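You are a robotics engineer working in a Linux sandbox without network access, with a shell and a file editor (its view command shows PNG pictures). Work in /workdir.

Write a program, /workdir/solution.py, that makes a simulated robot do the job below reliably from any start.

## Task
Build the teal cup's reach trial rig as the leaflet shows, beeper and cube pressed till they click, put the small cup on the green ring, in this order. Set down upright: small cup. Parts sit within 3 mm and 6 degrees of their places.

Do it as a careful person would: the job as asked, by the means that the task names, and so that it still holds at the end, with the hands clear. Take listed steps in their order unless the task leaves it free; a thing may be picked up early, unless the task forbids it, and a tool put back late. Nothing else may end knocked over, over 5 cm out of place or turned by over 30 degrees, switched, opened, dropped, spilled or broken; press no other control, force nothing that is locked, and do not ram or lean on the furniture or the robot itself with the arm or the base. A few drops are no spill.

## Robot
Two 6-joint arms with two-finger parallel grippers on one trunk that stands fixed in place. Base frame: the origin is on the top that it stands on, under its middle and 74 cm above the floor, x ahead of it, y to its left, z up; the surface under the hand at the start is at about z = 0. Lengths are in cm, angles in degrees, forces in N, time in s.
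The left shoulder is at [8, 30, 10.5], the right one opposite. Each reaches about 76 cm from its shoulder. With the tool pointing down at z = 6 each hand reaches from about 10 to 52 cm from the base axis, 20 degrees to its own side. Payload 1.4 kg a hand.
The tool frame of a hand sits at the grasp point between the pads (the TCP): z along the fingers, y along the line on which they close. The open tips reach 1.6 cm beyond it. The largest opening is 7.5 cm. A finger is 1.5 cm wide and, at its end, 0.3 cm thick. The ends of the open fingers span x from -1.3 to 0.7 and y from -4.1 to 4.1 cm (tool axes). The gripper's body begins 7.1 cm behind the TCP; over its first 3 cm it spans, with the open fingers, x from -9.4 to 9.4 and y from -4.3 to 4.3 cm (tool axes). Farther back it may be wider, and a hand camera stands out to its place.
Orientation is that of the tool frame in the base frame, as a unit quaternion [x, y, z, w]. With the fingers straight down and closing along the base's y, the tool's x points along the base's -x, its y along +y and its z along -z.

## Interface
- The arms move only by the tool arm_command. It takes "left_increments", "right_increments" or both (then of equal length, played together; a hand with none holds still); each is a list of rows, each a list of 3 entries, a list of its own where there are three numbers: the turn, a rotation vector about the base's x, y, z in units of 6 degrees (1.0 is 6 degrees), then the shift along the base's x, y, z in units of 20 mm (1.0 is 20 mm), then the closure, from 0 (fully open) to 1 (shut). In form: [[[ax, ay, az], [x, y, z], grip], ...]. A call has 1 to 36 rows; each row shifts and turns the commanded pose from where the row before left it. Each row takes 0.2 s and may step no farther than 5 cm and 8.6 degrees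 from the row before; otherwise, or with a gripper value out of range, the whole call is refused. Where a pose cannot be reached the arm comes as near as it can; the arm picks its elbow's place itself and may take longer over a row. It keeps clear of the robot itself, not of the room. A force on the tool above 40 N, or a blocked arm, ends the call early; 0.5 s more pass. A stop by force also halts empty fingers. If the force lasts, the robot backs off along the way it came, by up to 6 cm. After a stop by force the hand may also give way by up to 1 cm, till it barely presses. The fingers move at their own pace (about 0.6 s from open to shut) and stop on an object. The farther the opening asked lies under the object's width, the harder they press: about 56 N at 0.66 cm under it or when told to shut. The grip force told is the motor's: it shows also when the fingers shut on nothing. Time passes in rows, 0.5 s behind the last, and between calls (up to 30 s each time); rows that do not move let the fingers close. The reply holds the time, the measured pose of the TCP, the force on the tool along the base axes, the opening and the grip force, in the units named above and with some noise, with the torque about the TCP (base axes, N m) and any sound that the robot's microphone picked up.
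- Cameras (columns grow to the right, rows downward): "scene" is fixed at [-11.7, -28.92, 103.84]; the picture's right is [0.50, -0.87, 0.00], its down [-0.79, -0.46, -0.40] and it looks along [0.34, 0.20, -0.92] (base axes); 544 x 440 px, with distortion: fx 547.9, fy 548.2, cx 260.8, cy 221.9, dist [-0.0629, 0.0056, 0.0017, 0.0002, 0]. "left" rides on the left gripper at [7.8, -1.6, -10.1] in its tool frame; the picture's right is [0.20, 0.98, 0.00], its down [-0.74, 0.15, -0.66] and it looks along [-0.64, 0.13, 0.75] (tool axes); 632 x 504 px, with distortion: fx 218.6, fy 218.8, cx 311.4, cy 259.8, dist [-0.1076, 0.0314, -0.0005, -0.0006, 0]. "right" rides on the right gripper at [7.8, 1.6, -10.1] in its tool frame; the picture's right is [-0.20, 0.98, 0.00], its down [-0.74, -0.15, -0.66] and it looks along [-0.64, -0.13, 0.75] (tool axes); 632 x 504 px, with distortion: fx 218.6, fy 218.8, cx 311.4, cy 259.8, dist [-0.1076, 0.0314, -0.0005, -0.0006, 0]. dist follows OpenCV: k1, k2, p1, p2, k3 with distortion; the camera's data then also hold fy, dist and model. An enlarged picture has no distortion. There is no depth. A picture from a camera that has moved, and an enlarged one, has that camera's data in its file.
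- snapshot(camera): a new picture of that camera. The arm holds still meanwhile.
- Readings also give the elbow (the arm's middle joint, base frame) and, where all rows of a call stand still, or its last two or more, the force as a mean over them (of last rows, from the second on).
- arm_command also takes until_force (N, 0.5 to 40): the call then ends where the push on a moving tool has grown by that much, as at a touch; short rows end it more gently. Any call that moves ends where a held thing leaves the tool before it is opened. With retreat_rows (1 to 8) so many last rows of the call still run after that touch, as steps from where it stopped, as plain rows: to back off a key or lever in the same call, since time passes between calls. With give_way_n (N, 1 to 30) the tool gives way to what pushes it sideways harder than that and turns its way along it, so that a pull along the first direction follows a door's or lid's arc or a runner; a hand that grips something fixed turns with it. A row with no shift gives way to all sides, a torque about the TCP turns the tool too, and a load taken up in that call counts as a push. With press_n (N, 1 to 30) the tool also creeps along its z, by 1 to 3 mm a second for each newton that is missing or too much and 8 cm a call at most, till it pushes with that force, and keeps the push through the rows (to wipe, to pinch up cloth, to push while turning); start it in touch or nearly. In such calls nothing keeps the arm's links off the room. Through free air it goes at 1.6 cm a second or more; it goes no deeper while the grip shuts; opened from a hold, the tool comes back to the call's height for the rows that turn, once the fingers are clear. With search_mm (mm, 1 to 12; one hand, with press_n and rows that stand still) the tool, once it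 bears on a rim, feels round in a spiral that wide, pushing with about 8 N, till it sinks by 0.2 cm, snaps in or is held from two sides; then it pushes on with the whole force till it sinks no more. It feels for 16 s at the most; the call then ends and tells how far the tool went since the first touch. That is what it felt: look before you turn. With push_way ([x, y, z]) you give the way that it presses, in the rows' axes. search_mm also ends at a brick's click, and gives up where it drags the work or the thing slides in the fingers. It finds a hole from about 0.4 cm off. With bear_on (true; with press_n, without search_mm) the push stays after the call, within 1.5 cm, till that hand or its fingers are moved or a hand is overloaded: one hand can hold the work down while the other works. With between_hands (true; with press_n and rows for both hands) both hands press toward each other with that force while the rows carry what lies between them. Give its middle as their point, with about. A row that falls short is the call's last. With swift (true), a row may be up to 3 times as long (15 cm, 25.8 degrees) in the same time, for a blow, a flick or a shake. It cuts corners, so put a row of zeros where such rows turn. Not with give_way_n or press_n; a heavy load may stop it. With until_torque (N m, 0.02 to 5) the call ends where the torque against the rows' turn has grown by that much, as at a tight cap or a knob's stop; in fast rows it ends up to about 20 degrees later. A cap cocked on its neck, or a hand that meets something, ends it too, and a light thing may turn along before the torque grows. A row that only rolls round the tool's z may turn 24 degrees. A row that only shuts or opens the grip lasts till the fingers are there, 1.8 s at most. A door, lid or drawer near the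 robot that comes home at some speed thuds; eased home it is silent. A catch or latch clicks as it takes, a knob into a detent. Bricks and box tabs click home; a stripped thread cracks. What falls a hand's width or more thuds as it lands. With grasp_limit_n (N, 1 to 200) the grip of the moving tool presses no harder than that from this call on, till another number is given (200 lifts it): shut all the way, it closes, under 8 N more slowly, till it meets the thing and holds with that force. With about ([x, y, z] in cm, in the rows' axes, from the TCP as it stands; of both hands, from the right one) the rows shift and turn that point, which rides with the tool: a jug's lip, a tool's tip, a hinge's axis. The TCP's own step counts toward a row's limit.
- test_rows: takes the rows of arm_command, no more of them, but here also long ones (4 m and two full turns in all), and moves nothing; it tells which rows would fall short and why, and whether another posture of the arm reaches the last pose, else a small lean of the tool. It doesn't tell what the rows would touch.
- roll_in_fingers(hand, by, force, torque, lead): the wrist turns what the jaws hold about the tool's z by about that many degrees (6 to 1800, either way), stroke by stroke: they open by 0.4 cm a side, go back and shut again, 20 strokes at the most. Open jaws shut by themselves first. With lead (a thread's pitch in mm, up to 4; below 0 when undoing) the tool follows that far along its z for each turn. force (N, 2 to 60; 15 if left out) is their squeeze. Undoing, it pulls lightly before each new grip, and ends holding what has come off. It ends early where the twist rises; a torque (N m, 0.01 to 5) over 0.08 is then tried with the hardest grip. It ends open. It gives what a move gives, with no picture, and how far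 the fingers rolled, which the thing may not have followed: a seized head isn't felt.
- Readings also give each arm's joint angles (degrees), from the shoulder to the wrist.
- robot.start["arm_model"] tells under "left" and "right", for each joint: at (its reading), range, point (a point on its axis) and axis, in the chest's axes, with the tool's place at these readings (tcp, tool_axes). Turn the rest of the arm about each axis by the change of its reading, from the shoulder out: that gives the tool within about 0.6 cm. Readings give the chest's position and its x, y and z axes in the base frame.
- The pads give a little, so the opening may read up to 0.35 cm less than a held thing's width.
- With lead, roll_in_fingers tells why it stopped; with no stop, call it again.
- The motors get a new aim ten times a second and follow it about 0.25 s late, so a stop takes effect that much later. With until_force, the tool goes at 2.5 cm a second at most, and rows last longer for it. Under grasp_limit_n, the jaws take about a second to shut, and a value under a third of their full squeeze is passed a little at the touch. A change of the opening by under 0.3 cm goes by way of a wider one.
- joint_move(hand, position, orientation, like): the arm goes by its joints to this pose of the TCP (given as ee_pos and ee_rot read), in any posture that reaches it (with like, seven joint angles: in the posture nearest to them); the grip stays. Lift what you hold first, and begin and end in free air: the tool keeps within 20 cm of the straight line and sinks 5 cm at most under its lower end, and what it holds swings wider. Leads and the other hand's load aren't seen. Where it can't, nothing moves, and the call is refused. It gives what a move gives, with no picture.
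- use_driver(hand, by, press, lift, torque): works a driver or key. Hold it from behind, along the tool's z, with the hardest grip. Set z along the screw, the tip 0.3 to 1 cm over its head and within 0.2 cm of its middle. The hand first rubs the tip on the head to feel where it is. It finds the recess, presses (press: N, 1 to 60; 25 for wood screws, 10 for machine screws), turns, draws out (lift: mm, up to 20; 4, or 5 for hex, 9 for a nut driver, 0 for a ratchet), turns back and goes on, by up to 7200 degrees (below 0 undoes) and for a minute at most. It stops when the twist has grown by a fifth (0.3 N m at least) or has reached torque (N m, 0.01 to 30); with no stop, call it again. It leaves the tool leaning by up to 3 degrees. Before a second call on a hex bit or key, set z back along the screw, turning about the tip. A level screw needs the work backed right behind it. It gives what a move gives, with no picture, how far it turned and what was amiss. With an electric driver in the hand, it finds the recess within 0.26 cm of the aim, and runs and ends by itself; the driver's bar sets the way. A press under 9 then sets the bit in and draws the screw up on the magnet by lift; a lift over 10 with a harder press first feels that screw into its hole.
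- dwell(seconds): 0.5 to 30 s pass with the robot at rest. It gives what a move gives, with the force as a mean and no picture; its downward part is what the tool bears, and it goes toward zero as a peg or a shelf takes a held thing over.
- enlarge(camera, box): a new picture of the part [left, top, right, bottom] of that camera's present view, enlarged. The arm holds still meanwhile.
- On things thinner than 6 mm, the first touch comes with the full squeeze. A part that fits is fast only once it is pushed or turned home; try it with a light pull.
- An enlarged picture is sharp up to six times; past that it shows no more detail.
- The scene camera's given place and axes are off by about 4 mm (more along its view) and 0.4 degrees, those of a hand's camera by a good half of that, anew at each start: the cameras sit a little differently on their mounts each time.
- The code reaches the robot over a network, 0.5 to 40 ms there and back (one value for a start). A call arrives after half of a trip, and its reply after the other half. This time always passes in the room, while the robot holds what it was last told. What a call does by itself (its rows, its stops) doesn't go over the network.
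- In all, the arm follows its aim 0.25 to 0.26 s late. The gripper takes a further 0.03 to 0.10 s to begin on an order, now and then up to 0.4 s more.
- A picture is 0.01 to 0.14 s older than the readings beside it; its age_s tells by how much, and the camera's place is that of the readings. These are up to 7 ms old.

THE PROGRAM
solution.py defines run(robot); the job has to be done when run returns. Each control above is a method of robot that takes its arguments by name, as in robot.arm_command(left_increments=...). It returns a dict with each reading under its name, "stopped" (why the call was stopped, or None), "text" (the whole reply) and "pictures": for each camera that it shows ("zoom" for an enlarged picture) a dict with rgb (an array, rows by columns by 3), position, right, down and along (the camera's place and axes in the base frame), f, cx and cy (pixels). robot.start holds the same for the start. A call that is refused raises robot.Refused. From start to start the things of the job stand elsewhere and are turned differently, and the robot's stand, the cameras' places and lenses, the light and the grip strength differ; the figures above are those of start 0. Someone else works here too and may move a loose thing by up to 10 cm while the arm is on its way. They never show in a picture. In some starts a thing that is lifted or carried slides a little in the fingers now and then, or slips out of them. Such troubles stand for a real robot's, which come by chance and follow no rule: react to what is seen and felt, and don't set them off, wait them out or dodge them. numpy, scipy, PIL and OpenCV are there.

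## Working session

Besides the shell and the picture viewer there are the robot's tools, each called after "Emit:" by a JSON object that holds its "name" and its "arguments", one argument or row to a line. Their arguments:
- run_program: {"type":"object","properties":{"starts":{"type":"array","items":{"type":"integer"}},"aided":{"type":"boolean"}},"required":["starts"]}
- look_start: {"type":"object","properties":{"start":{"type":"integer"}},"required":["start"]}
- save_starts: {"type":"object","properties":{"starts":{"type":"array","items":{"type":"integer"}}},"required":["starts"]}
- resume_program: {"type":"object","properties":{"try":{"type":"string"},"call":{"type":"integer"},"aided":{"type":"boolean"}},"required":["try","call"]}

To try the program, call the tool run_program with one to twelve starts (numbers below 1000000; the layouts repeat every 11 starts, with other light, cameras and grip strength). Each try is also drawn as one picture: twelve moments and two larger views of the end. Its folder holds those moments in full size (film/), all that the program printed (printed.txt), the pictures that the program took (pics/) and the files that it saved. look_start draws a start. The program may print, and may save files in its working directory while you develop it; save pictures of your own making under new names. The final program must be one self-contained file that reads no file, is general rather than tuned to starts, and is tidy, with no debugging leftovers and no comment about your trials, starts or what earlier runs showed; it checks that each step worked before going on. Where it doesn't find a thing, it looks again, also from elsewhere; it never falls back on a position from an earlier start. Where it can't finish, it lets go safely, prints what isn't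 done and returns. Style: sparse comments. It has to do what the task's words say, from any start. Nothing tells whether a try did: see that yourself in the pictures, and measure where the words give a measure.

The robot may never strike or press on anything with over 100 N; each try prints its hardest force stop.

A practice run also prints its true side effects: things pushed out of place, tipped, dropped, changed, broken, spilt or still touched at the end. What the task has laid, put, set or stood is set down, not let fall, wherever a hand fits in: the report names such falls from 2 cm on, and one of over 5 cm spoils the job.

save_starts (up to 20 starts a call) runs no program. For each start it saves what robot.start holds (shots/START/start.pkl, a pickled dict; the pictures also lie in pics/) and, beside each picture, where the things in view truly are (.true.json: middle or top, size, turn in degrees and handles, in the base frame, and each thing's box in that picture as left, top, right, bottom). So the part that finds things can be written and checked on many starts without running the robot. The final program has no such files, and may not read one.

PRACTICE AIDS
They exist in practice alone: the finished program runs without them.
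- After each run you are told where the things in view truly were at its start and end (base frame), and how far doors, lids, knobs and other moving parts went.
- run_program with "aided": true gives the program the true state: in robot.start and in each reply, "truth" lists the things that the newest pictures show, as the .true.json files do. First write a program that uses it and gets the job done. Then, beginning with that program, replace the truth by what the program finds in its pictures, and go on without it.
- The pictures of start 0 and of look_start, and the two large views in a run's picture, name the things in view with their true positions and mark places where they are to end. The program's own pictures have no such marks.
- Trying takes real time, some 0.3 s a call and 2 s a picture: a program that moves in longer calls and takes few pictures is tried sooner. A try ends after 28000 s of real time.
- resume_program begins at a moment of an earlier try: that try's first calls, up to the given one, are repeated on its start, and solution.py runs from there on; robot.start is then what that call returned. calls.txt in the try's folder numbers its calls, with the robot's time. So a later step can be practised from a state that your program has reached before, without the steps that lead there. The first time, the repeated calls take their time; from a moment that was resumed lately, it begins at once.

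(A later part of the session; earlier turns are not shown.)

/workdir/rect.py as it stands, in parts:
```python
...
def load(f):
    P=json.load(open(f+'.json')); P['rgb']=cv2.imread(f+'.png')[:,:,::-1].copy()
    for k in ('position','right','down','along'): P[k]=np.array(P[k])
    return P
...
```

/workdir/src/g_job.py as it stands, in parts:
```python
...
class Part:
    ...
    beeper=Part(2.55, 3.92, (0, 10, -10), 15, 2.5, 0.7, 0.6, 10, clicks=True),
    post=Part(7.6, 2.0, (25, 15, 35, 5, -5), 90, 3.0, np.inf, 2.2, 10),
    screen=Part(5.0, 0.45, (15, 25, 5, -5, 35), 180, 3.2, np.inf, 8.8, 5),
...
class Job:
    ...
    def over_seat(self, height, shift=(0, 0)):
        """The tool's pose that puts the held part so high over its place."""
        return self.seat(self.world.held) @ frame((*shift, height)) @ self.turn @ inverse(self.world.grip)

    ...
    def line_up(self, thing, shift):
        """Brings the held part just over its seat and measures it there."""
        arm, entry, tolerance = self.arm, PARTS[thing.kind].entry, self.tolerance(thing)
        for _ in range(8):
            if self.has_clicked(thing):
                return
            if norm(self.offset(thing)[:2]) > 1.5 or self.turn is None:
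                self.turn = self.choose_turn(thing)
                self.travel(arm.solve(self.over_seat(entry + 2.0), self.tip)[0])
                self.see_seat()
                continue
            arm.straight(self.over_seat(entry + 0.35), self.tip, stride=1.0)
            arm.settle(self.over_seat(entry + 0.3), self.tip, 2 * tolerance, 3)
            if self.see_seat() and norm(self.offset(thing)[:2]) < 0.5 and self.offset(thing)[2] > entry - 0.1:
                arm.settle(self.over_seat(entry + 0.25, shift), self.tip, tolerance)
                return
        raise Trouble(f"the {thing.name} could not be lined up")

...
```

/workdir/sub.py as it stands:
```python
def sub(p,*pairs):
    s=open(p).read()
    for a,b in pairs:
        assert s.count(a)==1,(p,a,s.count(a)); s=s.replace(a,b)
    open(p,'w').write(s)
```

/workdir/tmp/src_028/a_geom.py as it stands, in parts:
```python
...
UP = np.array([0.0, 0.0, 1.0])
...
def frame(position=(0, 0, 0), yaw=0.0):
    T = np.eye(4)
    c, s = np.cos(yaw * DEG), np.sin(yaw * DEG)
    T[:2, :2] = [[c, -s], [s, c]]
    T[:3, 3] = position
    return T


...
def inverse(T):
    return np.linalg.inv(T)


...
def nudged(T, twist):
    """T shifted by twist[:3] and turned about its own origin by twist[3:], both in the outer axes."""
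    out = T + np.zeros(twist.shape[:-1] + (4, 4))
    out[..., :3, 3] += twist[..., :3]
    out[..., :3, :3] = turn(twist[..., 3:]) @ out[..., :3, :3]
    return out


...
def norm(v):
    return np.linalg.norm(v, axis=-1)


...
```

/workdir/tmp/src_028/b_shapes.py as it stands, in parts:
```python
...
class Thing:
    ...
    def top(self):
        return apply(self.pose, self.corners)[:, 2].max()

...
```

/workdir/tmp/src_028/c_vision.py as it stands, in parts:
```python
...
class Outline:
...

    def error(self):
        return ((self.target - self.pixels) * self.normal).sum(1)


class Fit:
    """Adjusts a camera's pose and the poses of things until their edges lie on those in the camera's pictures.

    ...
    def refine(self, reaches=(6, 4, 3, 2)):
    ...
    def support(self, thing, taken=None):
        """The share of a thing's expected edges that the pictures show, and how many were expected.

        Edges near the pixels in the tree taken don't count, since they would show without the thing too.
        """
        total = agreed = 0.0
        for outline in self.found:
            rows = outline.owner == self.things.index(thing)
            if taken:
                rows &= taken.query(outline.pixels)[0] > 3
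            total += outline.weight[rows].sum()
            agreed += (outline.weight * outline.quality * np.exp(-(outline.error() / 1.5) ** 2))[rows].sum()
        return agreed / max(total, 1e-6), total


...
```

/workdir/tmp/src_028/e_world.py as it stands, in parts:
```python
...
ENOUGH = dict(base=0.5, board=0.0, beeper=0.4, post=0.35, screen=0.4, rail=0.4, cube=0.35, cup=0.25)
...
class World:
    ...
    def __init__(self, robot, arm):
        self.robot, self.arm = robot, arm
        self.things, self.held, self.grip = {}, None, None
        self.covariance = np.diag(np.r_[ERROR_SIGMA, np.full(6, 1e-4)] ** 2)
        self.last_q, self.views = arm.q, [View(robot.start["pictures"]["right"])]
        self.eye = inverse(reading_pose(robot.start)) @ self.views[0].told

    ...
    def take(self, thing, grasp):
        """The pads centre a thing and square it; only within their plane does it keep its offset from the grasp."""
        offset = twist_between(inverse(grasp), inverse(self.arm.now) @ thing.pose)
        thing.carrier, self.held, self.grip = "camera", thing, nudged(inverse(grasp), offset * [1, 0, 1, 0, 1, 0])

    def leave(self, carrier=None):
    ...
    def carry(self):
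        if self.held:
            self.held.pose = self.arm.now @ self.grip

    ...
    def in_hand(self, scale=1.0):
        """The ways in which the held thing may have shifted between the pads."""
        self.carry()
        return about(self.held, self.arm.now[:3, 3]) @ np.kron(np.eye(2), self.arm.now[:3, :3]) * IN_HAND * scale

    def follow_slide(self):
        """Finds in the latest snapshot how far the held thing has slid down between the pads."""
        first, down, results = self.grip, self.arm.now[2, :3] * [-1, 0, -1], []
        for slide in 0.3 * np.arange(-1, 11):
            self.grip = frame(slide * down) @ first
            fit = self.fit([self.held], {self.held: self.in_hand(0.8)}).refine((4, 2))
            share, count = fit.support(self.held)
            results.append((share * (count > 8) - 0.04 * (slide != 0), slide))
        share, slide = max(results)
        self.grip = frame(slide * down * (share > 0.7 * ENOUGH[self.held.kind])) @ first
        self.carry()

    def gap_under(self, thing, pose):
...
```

View /workdir/tmp/m.png

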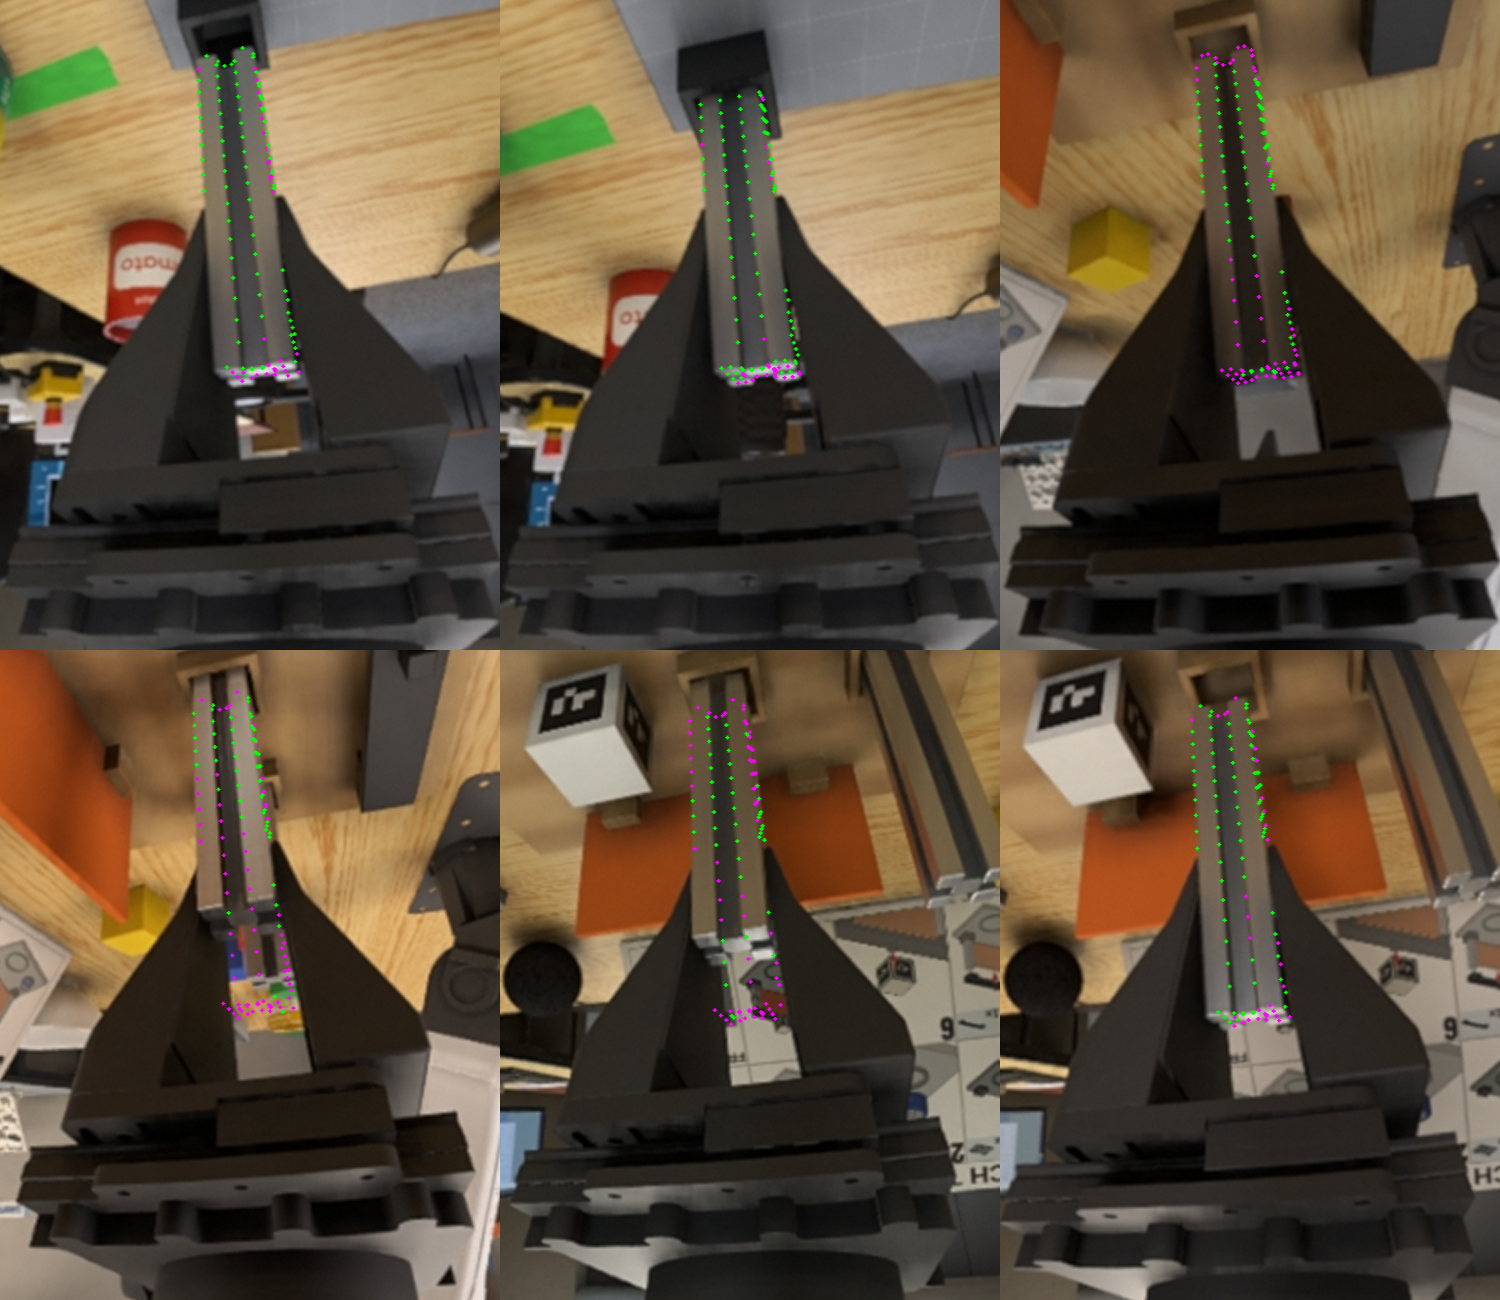

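```bash
cd /workdir && cat > t50.py <<'EOF'
import pickle,numpy as np,collections
np.set_printoptions(precision=2,suppress=True,linewidth=200)
R=pickle.load(open('tmp/t49.pkl','rb')); OFF=0.3*np.arange(-10,12)
def share(a,w,r=1e-6): return (w*a[:,1]).sum()/(w.sum()+r)
rules=dict(
 now=lambda a: share(a,a[:,0])*(a[:,0].sum()>8),
 sens=lambda a: share(a,a[:,0]*a[:,2],8),
 mix=lambda a: 0.5*(share(a,a[:,0],8)+share(a,a[:,0]*a[:,2],8)),
 mixb=lambda a: 0.5*(share(a,a[:,0],30)+share(a,a[:,0]*a[:,2],15)),
 mixc=lambda a: 0.7*share(a,a[:,0],30)+0.3*share(a,a[:,0]*a[:,2],15),
 mix2=lambda a: share(a,a[:,0]*(a[:,2]+0.2),12),
 mix3=lambda a: share(a,a[:,0]*(a[:,2]+0.3),20),
 tot=lambda a: share(a,a[:,0],60),
)
for name,f in rules.items():
  for pen in (0.02,0.04):
    bad=collections.Counter(); gaps=collections.defaultdict(list); L=[]
    for d,c,kind,dz,rows in R:
        if (d[-3:],c) in(('126',344),('112',210)): continue
        s=np.array([f(a) if a is not None else 0 for a in rows])
        for tag,lo,k0 in (('stay',9,10),('undo',9,17),('slid',2,3)):
            ks=np.arange(lo,min(lo+12,22)); v=s[ks]-pen*(ks!=k0); k=ks[v.argmax()]
            if abs(k-10)>2: bad[kind,tag]+=1; L.append((d[5:],c,tag))
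    print(name,pen,dict(bad))
f=rules['mix2']
for d,c,kind,dz,rows in R:
    if kind=='post' and (abs(dz)>0.7 or '126' in d and c==73):
      for n in ('now','sens','mix2'):
        s=np.array([rules[n](a) if a is not None else 0 for a in rows]); print(d[5:],c,round(dz,1),n,' '.join('%2d'%(v*100) if k!=10 else '[%2d]'%(v*100) for k,v in enumerate(s)))
EOF
python3 t50.py
```

```text
now 0.02 {('post', 'stay'): 3, ('post', 'undo'): 5, ('post', 'slid'): 50}
now 0.04 {('post', 'undo'): 8, ('post', 'slid'): 60, ('post', 'stay'): 2}
sens 0.02 {('post', 'slid'): 9, ('screen', 'slid'): 1}
sens 0.04 {('post', 'undo'): 1, ('post', 'slid'): 9, ('screen', 'slid'): 1}
mix 0.02 {('post', 'stay'): 1, ('post', 'undo'): 1, ('post', 'slid'): 8}
mix 0.04 {('post', 'undo'): 3, ('post', 'slid'): 10}
mixb 0.02 {('post', 'stay'): 1, ('post', 'undo'): 1, ('post', 'slid'): 6}
mixb 0.04 {('post', 'undo'): 3, ('post', 'slid'): 11}
mixc 0.02 {('post', 'stay'): 1, ('post', 'undo'): 1, ('post', 'slid'): 8}
mixc 0.04 {('post', 'undo'): 4, ('post', 'slid'): 12}
mix2 0.02 {('post', 'stay'): 1, ('post', 'undo'): 1, ('post', 'slid'): 13}
mix2 0.04 {('post', 'undo'): 3, ('post', 'stay'): 1, ('post', 'slid'): 17}
mix3 0.02 {('post', 'stay'): 1, ('post', 'undo'): 1, ('post', 'slid'): 11}
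mix3 0.04 {('post', 'undo'): 3, ('post', 'stay'): 1, ('post', 'slid'): 15}
tot 0.02 {('post', 'stay'): 1, ('post', 'undo'): 3, ('post', 'slid'): 21}
tot 0.04 {('post', 'undo'): 10, ('post', 'slid'): 36}
018_start103 78 -1.8 now 45 47 46 48 48 48 47 46 47 49 [50] 49 47 46 44 44 43 47 47 47 48 48
018_start103 78 -1.8 sens  0  3  0  0  1  2  5  3  4  6 [ 5]  6  4  2  2  2  2  4  4  3  4  4
018_start103 78 -1.8 mix2 16 19 17 18 18 20 20 19 20 22 [23] 23 21 19 18 18 17 20 20 19 20 20
018_start103 80 -1.7 now 41 47 46 50 52 58 55 52 57 62 [66] 70 54 55 51 54 54 54 57 60 52 59
018_start103 80 -1.7 sens  1  0  0  1  3 14  3  1  4 20 [35] 41  3  2  2  2  2  3  3  3  2  3
018_start103 80 -1.7 mix2 14 17 16 19 22 30 22 21 24 35 [45] 49 23 23 21 22 22 23 24 25 21 24
018_start109 39 -1.9 now 49 49 53 51 53 56 54 52 54 51 [61] 64 55 59 58 54 51 56 50 52 52 49
018_start109 39 -1.9 sens  1  1  3  1 13 23  9  3  5  2 [17] 28  5  7  2  1  1  1  1  2  2  1
018_start109 39 -1.9 mix2 17 17 19 18 25 32 24 21 23 20 [33] 40 26 27 25 23 21 23 21 21 21 20
018_start112 42 -2.1 now 49 50 53 52 52 58 55 55 57 58 [57] 65 65 63 66 65 64 64 61 61 63 63
018_start112 42 -2.1 sens  3  1  0  2  1 17  2  2  8 13 [ 9]  6  4  5 10  5  5  5  5  4  5  5
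018_start112 42 -2.1 mix2 19 18 19 20 19 30 21 21 25 29 [27] 29 29 29 32 29 28 27 26 26 26 26
019_start103 44 -1.7 now 40 38 32 36 40 42 44 45 50 46 [54] 48 49 46 48 48 50 47 52 52 51 51
019_start103 44 -1.7 sens  1  0  0  3  6  9  5  3  9  3 [31]  3  8  4  2  0  0  0  0  0  0  0
019_start103 44 -1.7 mix2 17 14 11 13 17 19 18 18 23 18 [37] 19 22 19 19 17 19 18 20 20 20 20
019_start112 42 -1.1 now 56 59 59 60 48 54 56 57 60 63 [69] 63 64 62 62 60 61 61 62 61 66 64
019_start112 42 -1.1 sens  1  1  1  1  0  1  1  2  6  6 [25] 12  5  3  3  2  2  2  2  2  2  2
019_start112 42 -1.1 mix2 23 25 25 26 16 19 20 21 25 26 [38] 30 27 26 25 24 24 24 25 24 27 26
019_start119 43 -1.8 now 35 31 30 30 31 30 34 30 31 33 [37] 38 30 31 32 31 32 35 34 34 31 34
019_start119 43 -1.8 sens  1  0  0  2  3  2 12  5  2 10 [12] 24  4  4  1  0  0  0  1  1  0  1
019_start119 43 -1.8 mix2 15 12 10 11 12 11 19 13 12 18 [20] 27 13 13 11 11 12 13 13 13 12 13
019_start119 45 -1.5 now 18 20 22 23 26 32 29 32 33 31 [36] 48 41 33 36 36 35 35 34 32 33 30
019_start119 45 -1.5 sens  3  1  7  3  1  5  5  2 13  2 [10] 36 31  2  2  4  2  3  3  3  3  2
019_start119 45 -1.5 mix2  8  8 12 10 10 15 13 13 19 12 [19] 38 32 14 16 17 15 15 14 13 13 12
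028_start126 73 -0.1 now 56 58 56 61 58 60 60 59 49 53 [53] 54 54 55 56 57 57 57 56 58 56 54
028_start126 73 -0.1 sens  1  1  1  1  1  1  1  1  1 14 [17]  3  2  7  9  3  4  3  3  3  3  2
028_start126 73 -0.1 mix2 24 25 25 27 27 28 28 26 18 26 [29] 22 21 25 27 24 25 23 23 23 22 21
028_start126 75 2.7 now 56 57 56 62 58 62 62 62 54 63 [64] 58 56 57 55 54 56 51 50 49 49 49
028_start126 75 2.7 sens  2  1  1  1  2  2  2  1  1 25 [25]  3  3  8  4  5 10  4  3  3  2  2
028_start126 75 2.7 mix2 24 24 25 27 27 29 29 29 20 37 [37] 24 23 26 23 24 27 21 20 20 19 20
028_start126 77 4.8 now 59 58 55 62 57 62 58 63 53 64 [63] 58 55 54 53 52 52 47 46 46 45 43
028_start126 77 4.8 sens  2  1  1  1  2  2  1  2  1 30 [32]  3  4  3  3  3  3  3  3  5  6  2
028_start126 77 4.8 mix2 25 24 24 27 26 29 27 30 19 40 [41] 23 23 22 22 22 21 19 19 20 20 17
028_start126 79 4.8 now 49 50 51 55 54 59 58 61 52 65 [71] 67 58 55 55 54 53 49 47 47 47 45
028_start126 79 4.8 sens  2  2  2  2  2  2  2  2  2 30 [42] 32  2  2  1  2  1  1  1  1  7  7
028_start126 79 4.8 mix2 20 21 22 24 25 27 27 28 20 40 [49] 42 22 22 22 21 21 19 18 18 21 21
028_start126 83 4.8 now 55 55 56 60 59 64 62 66 55 65 [74] 64 61 60 60 60 59 54 53 53 50 48
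028_start126 83 4.8 sens  1  1  1  1  1  1  1  1  5 24 [44]  3  1  1  1  8  6  6  3  1  6  1
028_start126 83 4.8 mix2 22 23 24 26 27 29 29 31 22 37 [52] 25 23 23 23 27 26 23 22 21 22 19
028_start126 95 4.6 now  5  6  8  8 15 18 29 33 34 50 [54] 48 52 53 55 54 51 51 52 52 54 52
028_start126 95 4.6 sens  1  1  1  2  3  5  7  7  7 30 [31]  8  8  8  9  8  7  8  8  8  8  8
028_start126 95 4.6 mix2  2  3  4  4  8 10 16 18 16 35 [37] 21 23 23 24 23 21 22 22 23 24 23
028_start126 99 4.7 now 50 52 53 57 58 62 62 65 60 64 [73] 65 61 61 61 59 56 53 54 51 51 49
028_start126 99 4.7 sens  1  1  1  1  1  1  1  1 16 20 [45]  6  1  2  1  1  1  2  7  5  7  6
028_start126 99 4.7 mix2 21 22 23 25 27 29 30 31 30 34 [52] 28 24 24 24 24 22 21 25 23 24 22
028_start126 102 4.7 now 53 56 57 61 61 66 65 69 64 67 [75] 78 66 63 64 63 59 58 57 55 54 51
028_start126 102 4.7 sens  1  2  2  2  2  2  3  3 21 22 [46] 43  2  2  2  9  6  8  5  1  6  2
028_start126 102 4.7 mix2 23 24 25 27 28 30 32 33 34 36 [54] 53 26 25 26 30 25 26 25 22 25 21
028_start126 315 2.7 now 66 66 68 65 68 72 74 65 63 75 [68] 60 59 62 62 60 63 58 60 56 60 58
028_start126 315 2.7 sens  3  3  3  3  3  3  4  3  7 41 [18]  2  2  2  2  4  5  2  2  1  2  2
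028_start126 315 2.7 mix2 31 31 32 30 32 35 37 27 28 51 [36] 23 23 25 26 26 28 24 25 23 25 24
028_start126 320 2.4 now 69 71 74 71 76 75 77 68 63 78 [73] 67 62 63 64 61 62 61 59 56 57 55
028_start126 320 2.4 sens  0  1  1  0  0  1  1  7  7 40 [19]  6  5  2  2  1  2  1  2  1  2  1
028_start126 320 2.4 mix2 29 31 32 32 35 35 36 31 27 51 [38] 29 26 25 26 25 26 25 25 24 25 24
028_start126 327 2.5 now 71 75 73 74 75 72 77 71 65 75 [69] 67 63 64 64 62 62 61 60 60 59 56
028_start126 327 2.5 sens  6  6  6  6  7  6  7 19  8 41 [17]  4  4  4  4  4  4  7  4  4  4  4
028_start126 327 2.5 mix2 34 35 34 35 36 36 37 38 29 51 [35] 28 25 26 26 26 26 28 26 26 26 24
028_start126 333 2.1 now 71 73 73 73 76 75 78 73 65 78 [70] 70 64 65 62 63 61 60 59 57 56 56
028_start126 333 2.1 sens  1  1  1  1  1  1  2  3  6 41 [17] 16  3  5  2  2  2  2  2  2  2  2
028_start126 333 2.1 mix2 30 31 32 32 35 35 36 35 27 52 [35] 35 25 27 25 26 25 25 25 25 25 24
028_start126 344 2.1 now 73 71 71 73 74 71 76 72 66 72 [73] 65 63 66 65 66 65 64 64 64 63 60
028_start126 344 2.1 sens  5  4  4  5  5  3  5 28  7 31 [30]  3  3  3  3  3  3  3  3  2  2  2
028_start126 344 2.1 mix2 34 32 33 34 36 35 36 44 30 44 [44] 26 24 26 26 26 26 25 25 24 24 23
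028_start127 50 -2.4 now 35 35 39 36 40 46 43 46 43 45 [43] 48 41 45 42 42 43 47 46 46 44 43
028_start127 50 -2.4 sens  5  3  7  3  7 14  8 13  6  9 [ 6]  8  5  8  4  3  3  3  3  3  3  3
028_start127 50 -2.4 mix2 15 14 18 14 18 24 20 24 19 21 [19] 23 18 21 18 17 18 20 18 19 18 16
```

```bash
cd /workdir && python3 - <<'EOF'
import pickle,numpy as np,collections
R=pickle.load(open('tmp/t49.pkl','rb')); OFF=0.3*np.arange(-10,12)
def share(a,w,r=1e-6): return (w*a[:,1]).sum()/(w.sum()+r)
for b in (0,0.05,0.1,0.2):
 for r in (10,20,40):
  for pen in (0.015,0.03):
    f=lambda a: share(a,a[:,0]*(a[:,2]+b),r)
    bad=collections.Counter(); top=[]
    for d,c,kind,dz,rows in R:
        if (d[-3:],c) in(('126',344),('112',210)): continue
        s=np.array([f(a) if a is not None else 0 for a in rows]); top.append(s[9:12].max())
        for tag,lo,k0 in (('stay',9,10),('undo',9,17),('slid',2,3)):
            ks=np.arange(lo,min(lo+12,22)); v=s[ks]-pen*(ks!=k0); k=ks[v.argmax()]
            if abs(k-10)>2: bad[kind,tag]+=1
    print(b,r,pen,dict(bad),np.percentile(top,[0,2,10,50]).round(2))
EOF
```

```text
0 10 0.015 {('post', 'slid'): 8, ('screen', 'slid'): 1} [0.06 0.14 0.23 0.38]
0 10 0.03 {('post', 'undo'): 1, ('post', 'slid'): 8, ('screen', 'slid'): 1} [0.06 0.14 0.23 0.38]
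0 20 0.015 {('post', 'slid'): 7, ('screen', 'slid'): 1} [0.05 0.09 0.17 0.28]
0 20 0.03 {('post', 'undo'): 1, ('post', 'slid'): 7, ('screen', 'slid'): 1} [0.05 0.09 0.17 0.28]
0 40 0.015 {('post', 'undo'): 1, ('post', 'slid'): 7, ('screen', 'slid'): 1} [0.03 0.05 0.11 0.19]
0 40 0.03 {('post', 'undo'): 2, ('post', 'slid'): 10, ('screen', 'undo'): 2, ('screen', 'slid'): 2} [0.03 0.05 0.11 0.19]
0.05 10 0.015 {('post', 'slid'): 7} [0.11 0.18 0.28 0.42]
0.05 10 0.03 {('post', 'undo'): 1, ('post', 'slid'): 9} [0.11 0.18 0.28 0.42]
0.05 20 0.015 {('post', 'slid'): 8} [0.06 0.12 0.21 0.32]
0.05 20 0.03 {('post', 'undo'): 1, ('post', 'slid'): 8} [0.06 0.12 0.21 0.32]
0.05 40 0.015 {('post', 'slid'): 8} [0.03 0.07 0.14 0.22]
0.05 40 0.03 {('post', 'undo'): 2, ('post', 'slid'): 9} [0.03 0.07 0.14 0.22]
0.1 10 0.015 {('post', 'stay'): 1, ('post', 'undo'): 1, ('post', 'slid'): 9} [0.13 0.22 0.31 0.46]
0.1 10 0.03 {('post', 'undo'): 2, ('post', 'stay'): 1, ('post', 'slid'): 11} [0.13 0.22 0.31 0.46]
0.1 20 0.015 {('post', 'slid'): 7} [0.07 0.14 0.24 0.36]
0.1 20 0.03 {('post', 'undo'): 1, ('post', 'slid'): 9} [0.07 0.14 0.24 0.36]
0.1 40 0.015 {('post', 'slid'): 7} [0.04 0.09 0.17 0.25]
0.1 40 0.03 {('post', 'undo'): 2, ('post', 'slid'): 9} [0.04 0.09 0.17 0.25]
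0.2 10 0.015 {('post', 'stay'): 1, ('post', 'undo'): 1, ('post', 'slid'): 14} [0.16 0.27 0.37 0.51]
0.2 10 0.03 {('post', 'undo'): 3, ('post', 'stay'): 1, ('post', 'slid'): 16} [0.16 0.27 0.37 0.51]
0.2 20 0.015 {('post', 'stay'): 1, ('post', 'undo'): 1, ('post', 'slid'): 8} [0.1  0.19 0.3  0.41]
0.2 20 0.03 {('post', 'undo'): 2, ('post', 'stay'): 1, ('post', 'slid'): 9} [0.1  0.19 0.3  0.41]
0.2 40 0.015 {('post', 'slid'): 7} [0.05 0.11 0.21 0.31]
0.2 40 0.03 {('post', 'undo'): 2, ('post', 'slid'): 9} [0.05 0.11 0.21 0.31]
```

```bash
cd /workdir && python3 - <<'EOF'
from sub import sub
sub('src/c_vision.py',
('''    def error(self):
        return ((self.target - self.pixels) * self.normal).sum(1)
''','''    def error(self):
        return ((self.target - self.pixels) * self.normal).sum(1)

    def agreement(self):
        return self.quality * np.exp(-(self.error() / 1.5) ** 2)
'''),
('''            agreed += (outline.weight * outline.quality * np.exp(-(outline.error() / 1.5) ** 2))[rows].sum()
        return agreed / max(total, 1e-6), total
''','''            agreed += (outline.weight * outline.agreement())[rows].sum()
        return agreed / max(total, 1e-6), total

    def height_support(self):
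        """The same share for the edges that tell the height: upright ones look alike at any."""
        total, agreed = 10.0, 0.0
        for outline in self.found:
            rising = outline.slope @ UP
            weight = outline.weight * (np.abs((rising * outline.normal).sum(1)) / norm(rising) + 0.05)
            total, agreed = total + weight.sum(), agreed + weight @ outline.agreement()
        return agreed / total
'''))
sub('src/e_world.py',
('''        self.things, self.held, self.grip = {}, None, None
''','''        self.things, self.held, self.grip, self.first_grip = {}, None, None, None
'''),
('''        thing.carrier, self.held, self.grip = "camera", thing, nudged(inverse(grasp), offset * [1, 0, 1, 0, 1, 0])
''','''        self.grip = self.first_grip = nudged(inverse(grasp), offset * [1, 0, 1, 0, 1, 0])
        thing.carrier, self.held = "camera", thing
'''),
('''        """Finds in the latest snapshot how far the held thing has slid down between the pads."""
        first, down, results = self.grip, self.arm.now[2, :3] * [-1, 0, -1], []
        for slide in 0.3 * np.arange(-1, 11):
            self.grip = frame(slide * down) @ first
            fit = self.fit([self.held], {self.held: self.in_hand(0.8)}).refine((4, 2))
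            share, count = fit.support(self.held)
            results.append((share * (count > 8) - 0.04 * (slide != 0), slide))
        share, slide = max(results)
        self.grip = frame(slide * down * (share > 0.7 * ENOUGH[self.held.kind])) @ first
        self.carry()
''','''        """Finds in the latest snapshot how far the held thing has slid down between the pads since it was taken."""
        grip, down, results = self.grip, self.arm.now[2, :3] * [-1, 0, -1], [(0.08, 0.0)]
        steps_so_far = np.clip(np.rint((grip - self.first_grip)[:3, 3] @ down / 0.3), 0, 11)
        for slide in 0.3 * (np.arange(-1, 12) - steps_so_far):
            self.grip = frame(slide * down) @ grip
            fit = self.fit([self.held], {self.held: self.in_hand(0.8)}).refine((4, 2))
            results.append((fit.height_support() - 0.02 * (slide != 0), slide))
        self.grip = frame(max(results)[1] * down) @ grip
        self.carry()
'''))
sub('src/g_job.py',("post=Part(7.6, 2.0, (25, 15, 35, 5, -5), 90, 3.0, np.inf, 2.2, 10)","post=Part(7.6, 2.0, (25, 15, 35, 5, -5), 90, 4.2, np.inf, 2.2, 10)"),
("self.over_seat(entry + 2.0)","self.over_seat(entry + 2.4)"))
EOF
grep -n "grip = " src/*.py; sed -i 's/w.grip=s\[.grip.\];/w.grip=w.first_grip=s["grip"];/' dev.py; grep -n first_grip dev.py; ./build.sh debug none
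```

```text
src/e_world.py:29:        self.things, self.held, self.grip, self.first_grip = {}, None, None, None
src/e_world.py:49:        self.grip = self.first_grip = nudged(inverse(grasp), offset * [1, 0, 1, 0, 1, 0])
src/e_world.py:116:            self.grip = inverse(self.arm.now) @ self.held.pose
src/e_world.py:166:            self.grip = frame(slide * down) @ grip
src/e_world.py:169:        self.grip = frame(max(results)[1] * down) @ grip
60:                w.held=w.things.get(s['held']); w.grip=w.first_grip=s["grip"]; w.views=[View(loadpic(files[k]))]
1912 solution.py
```

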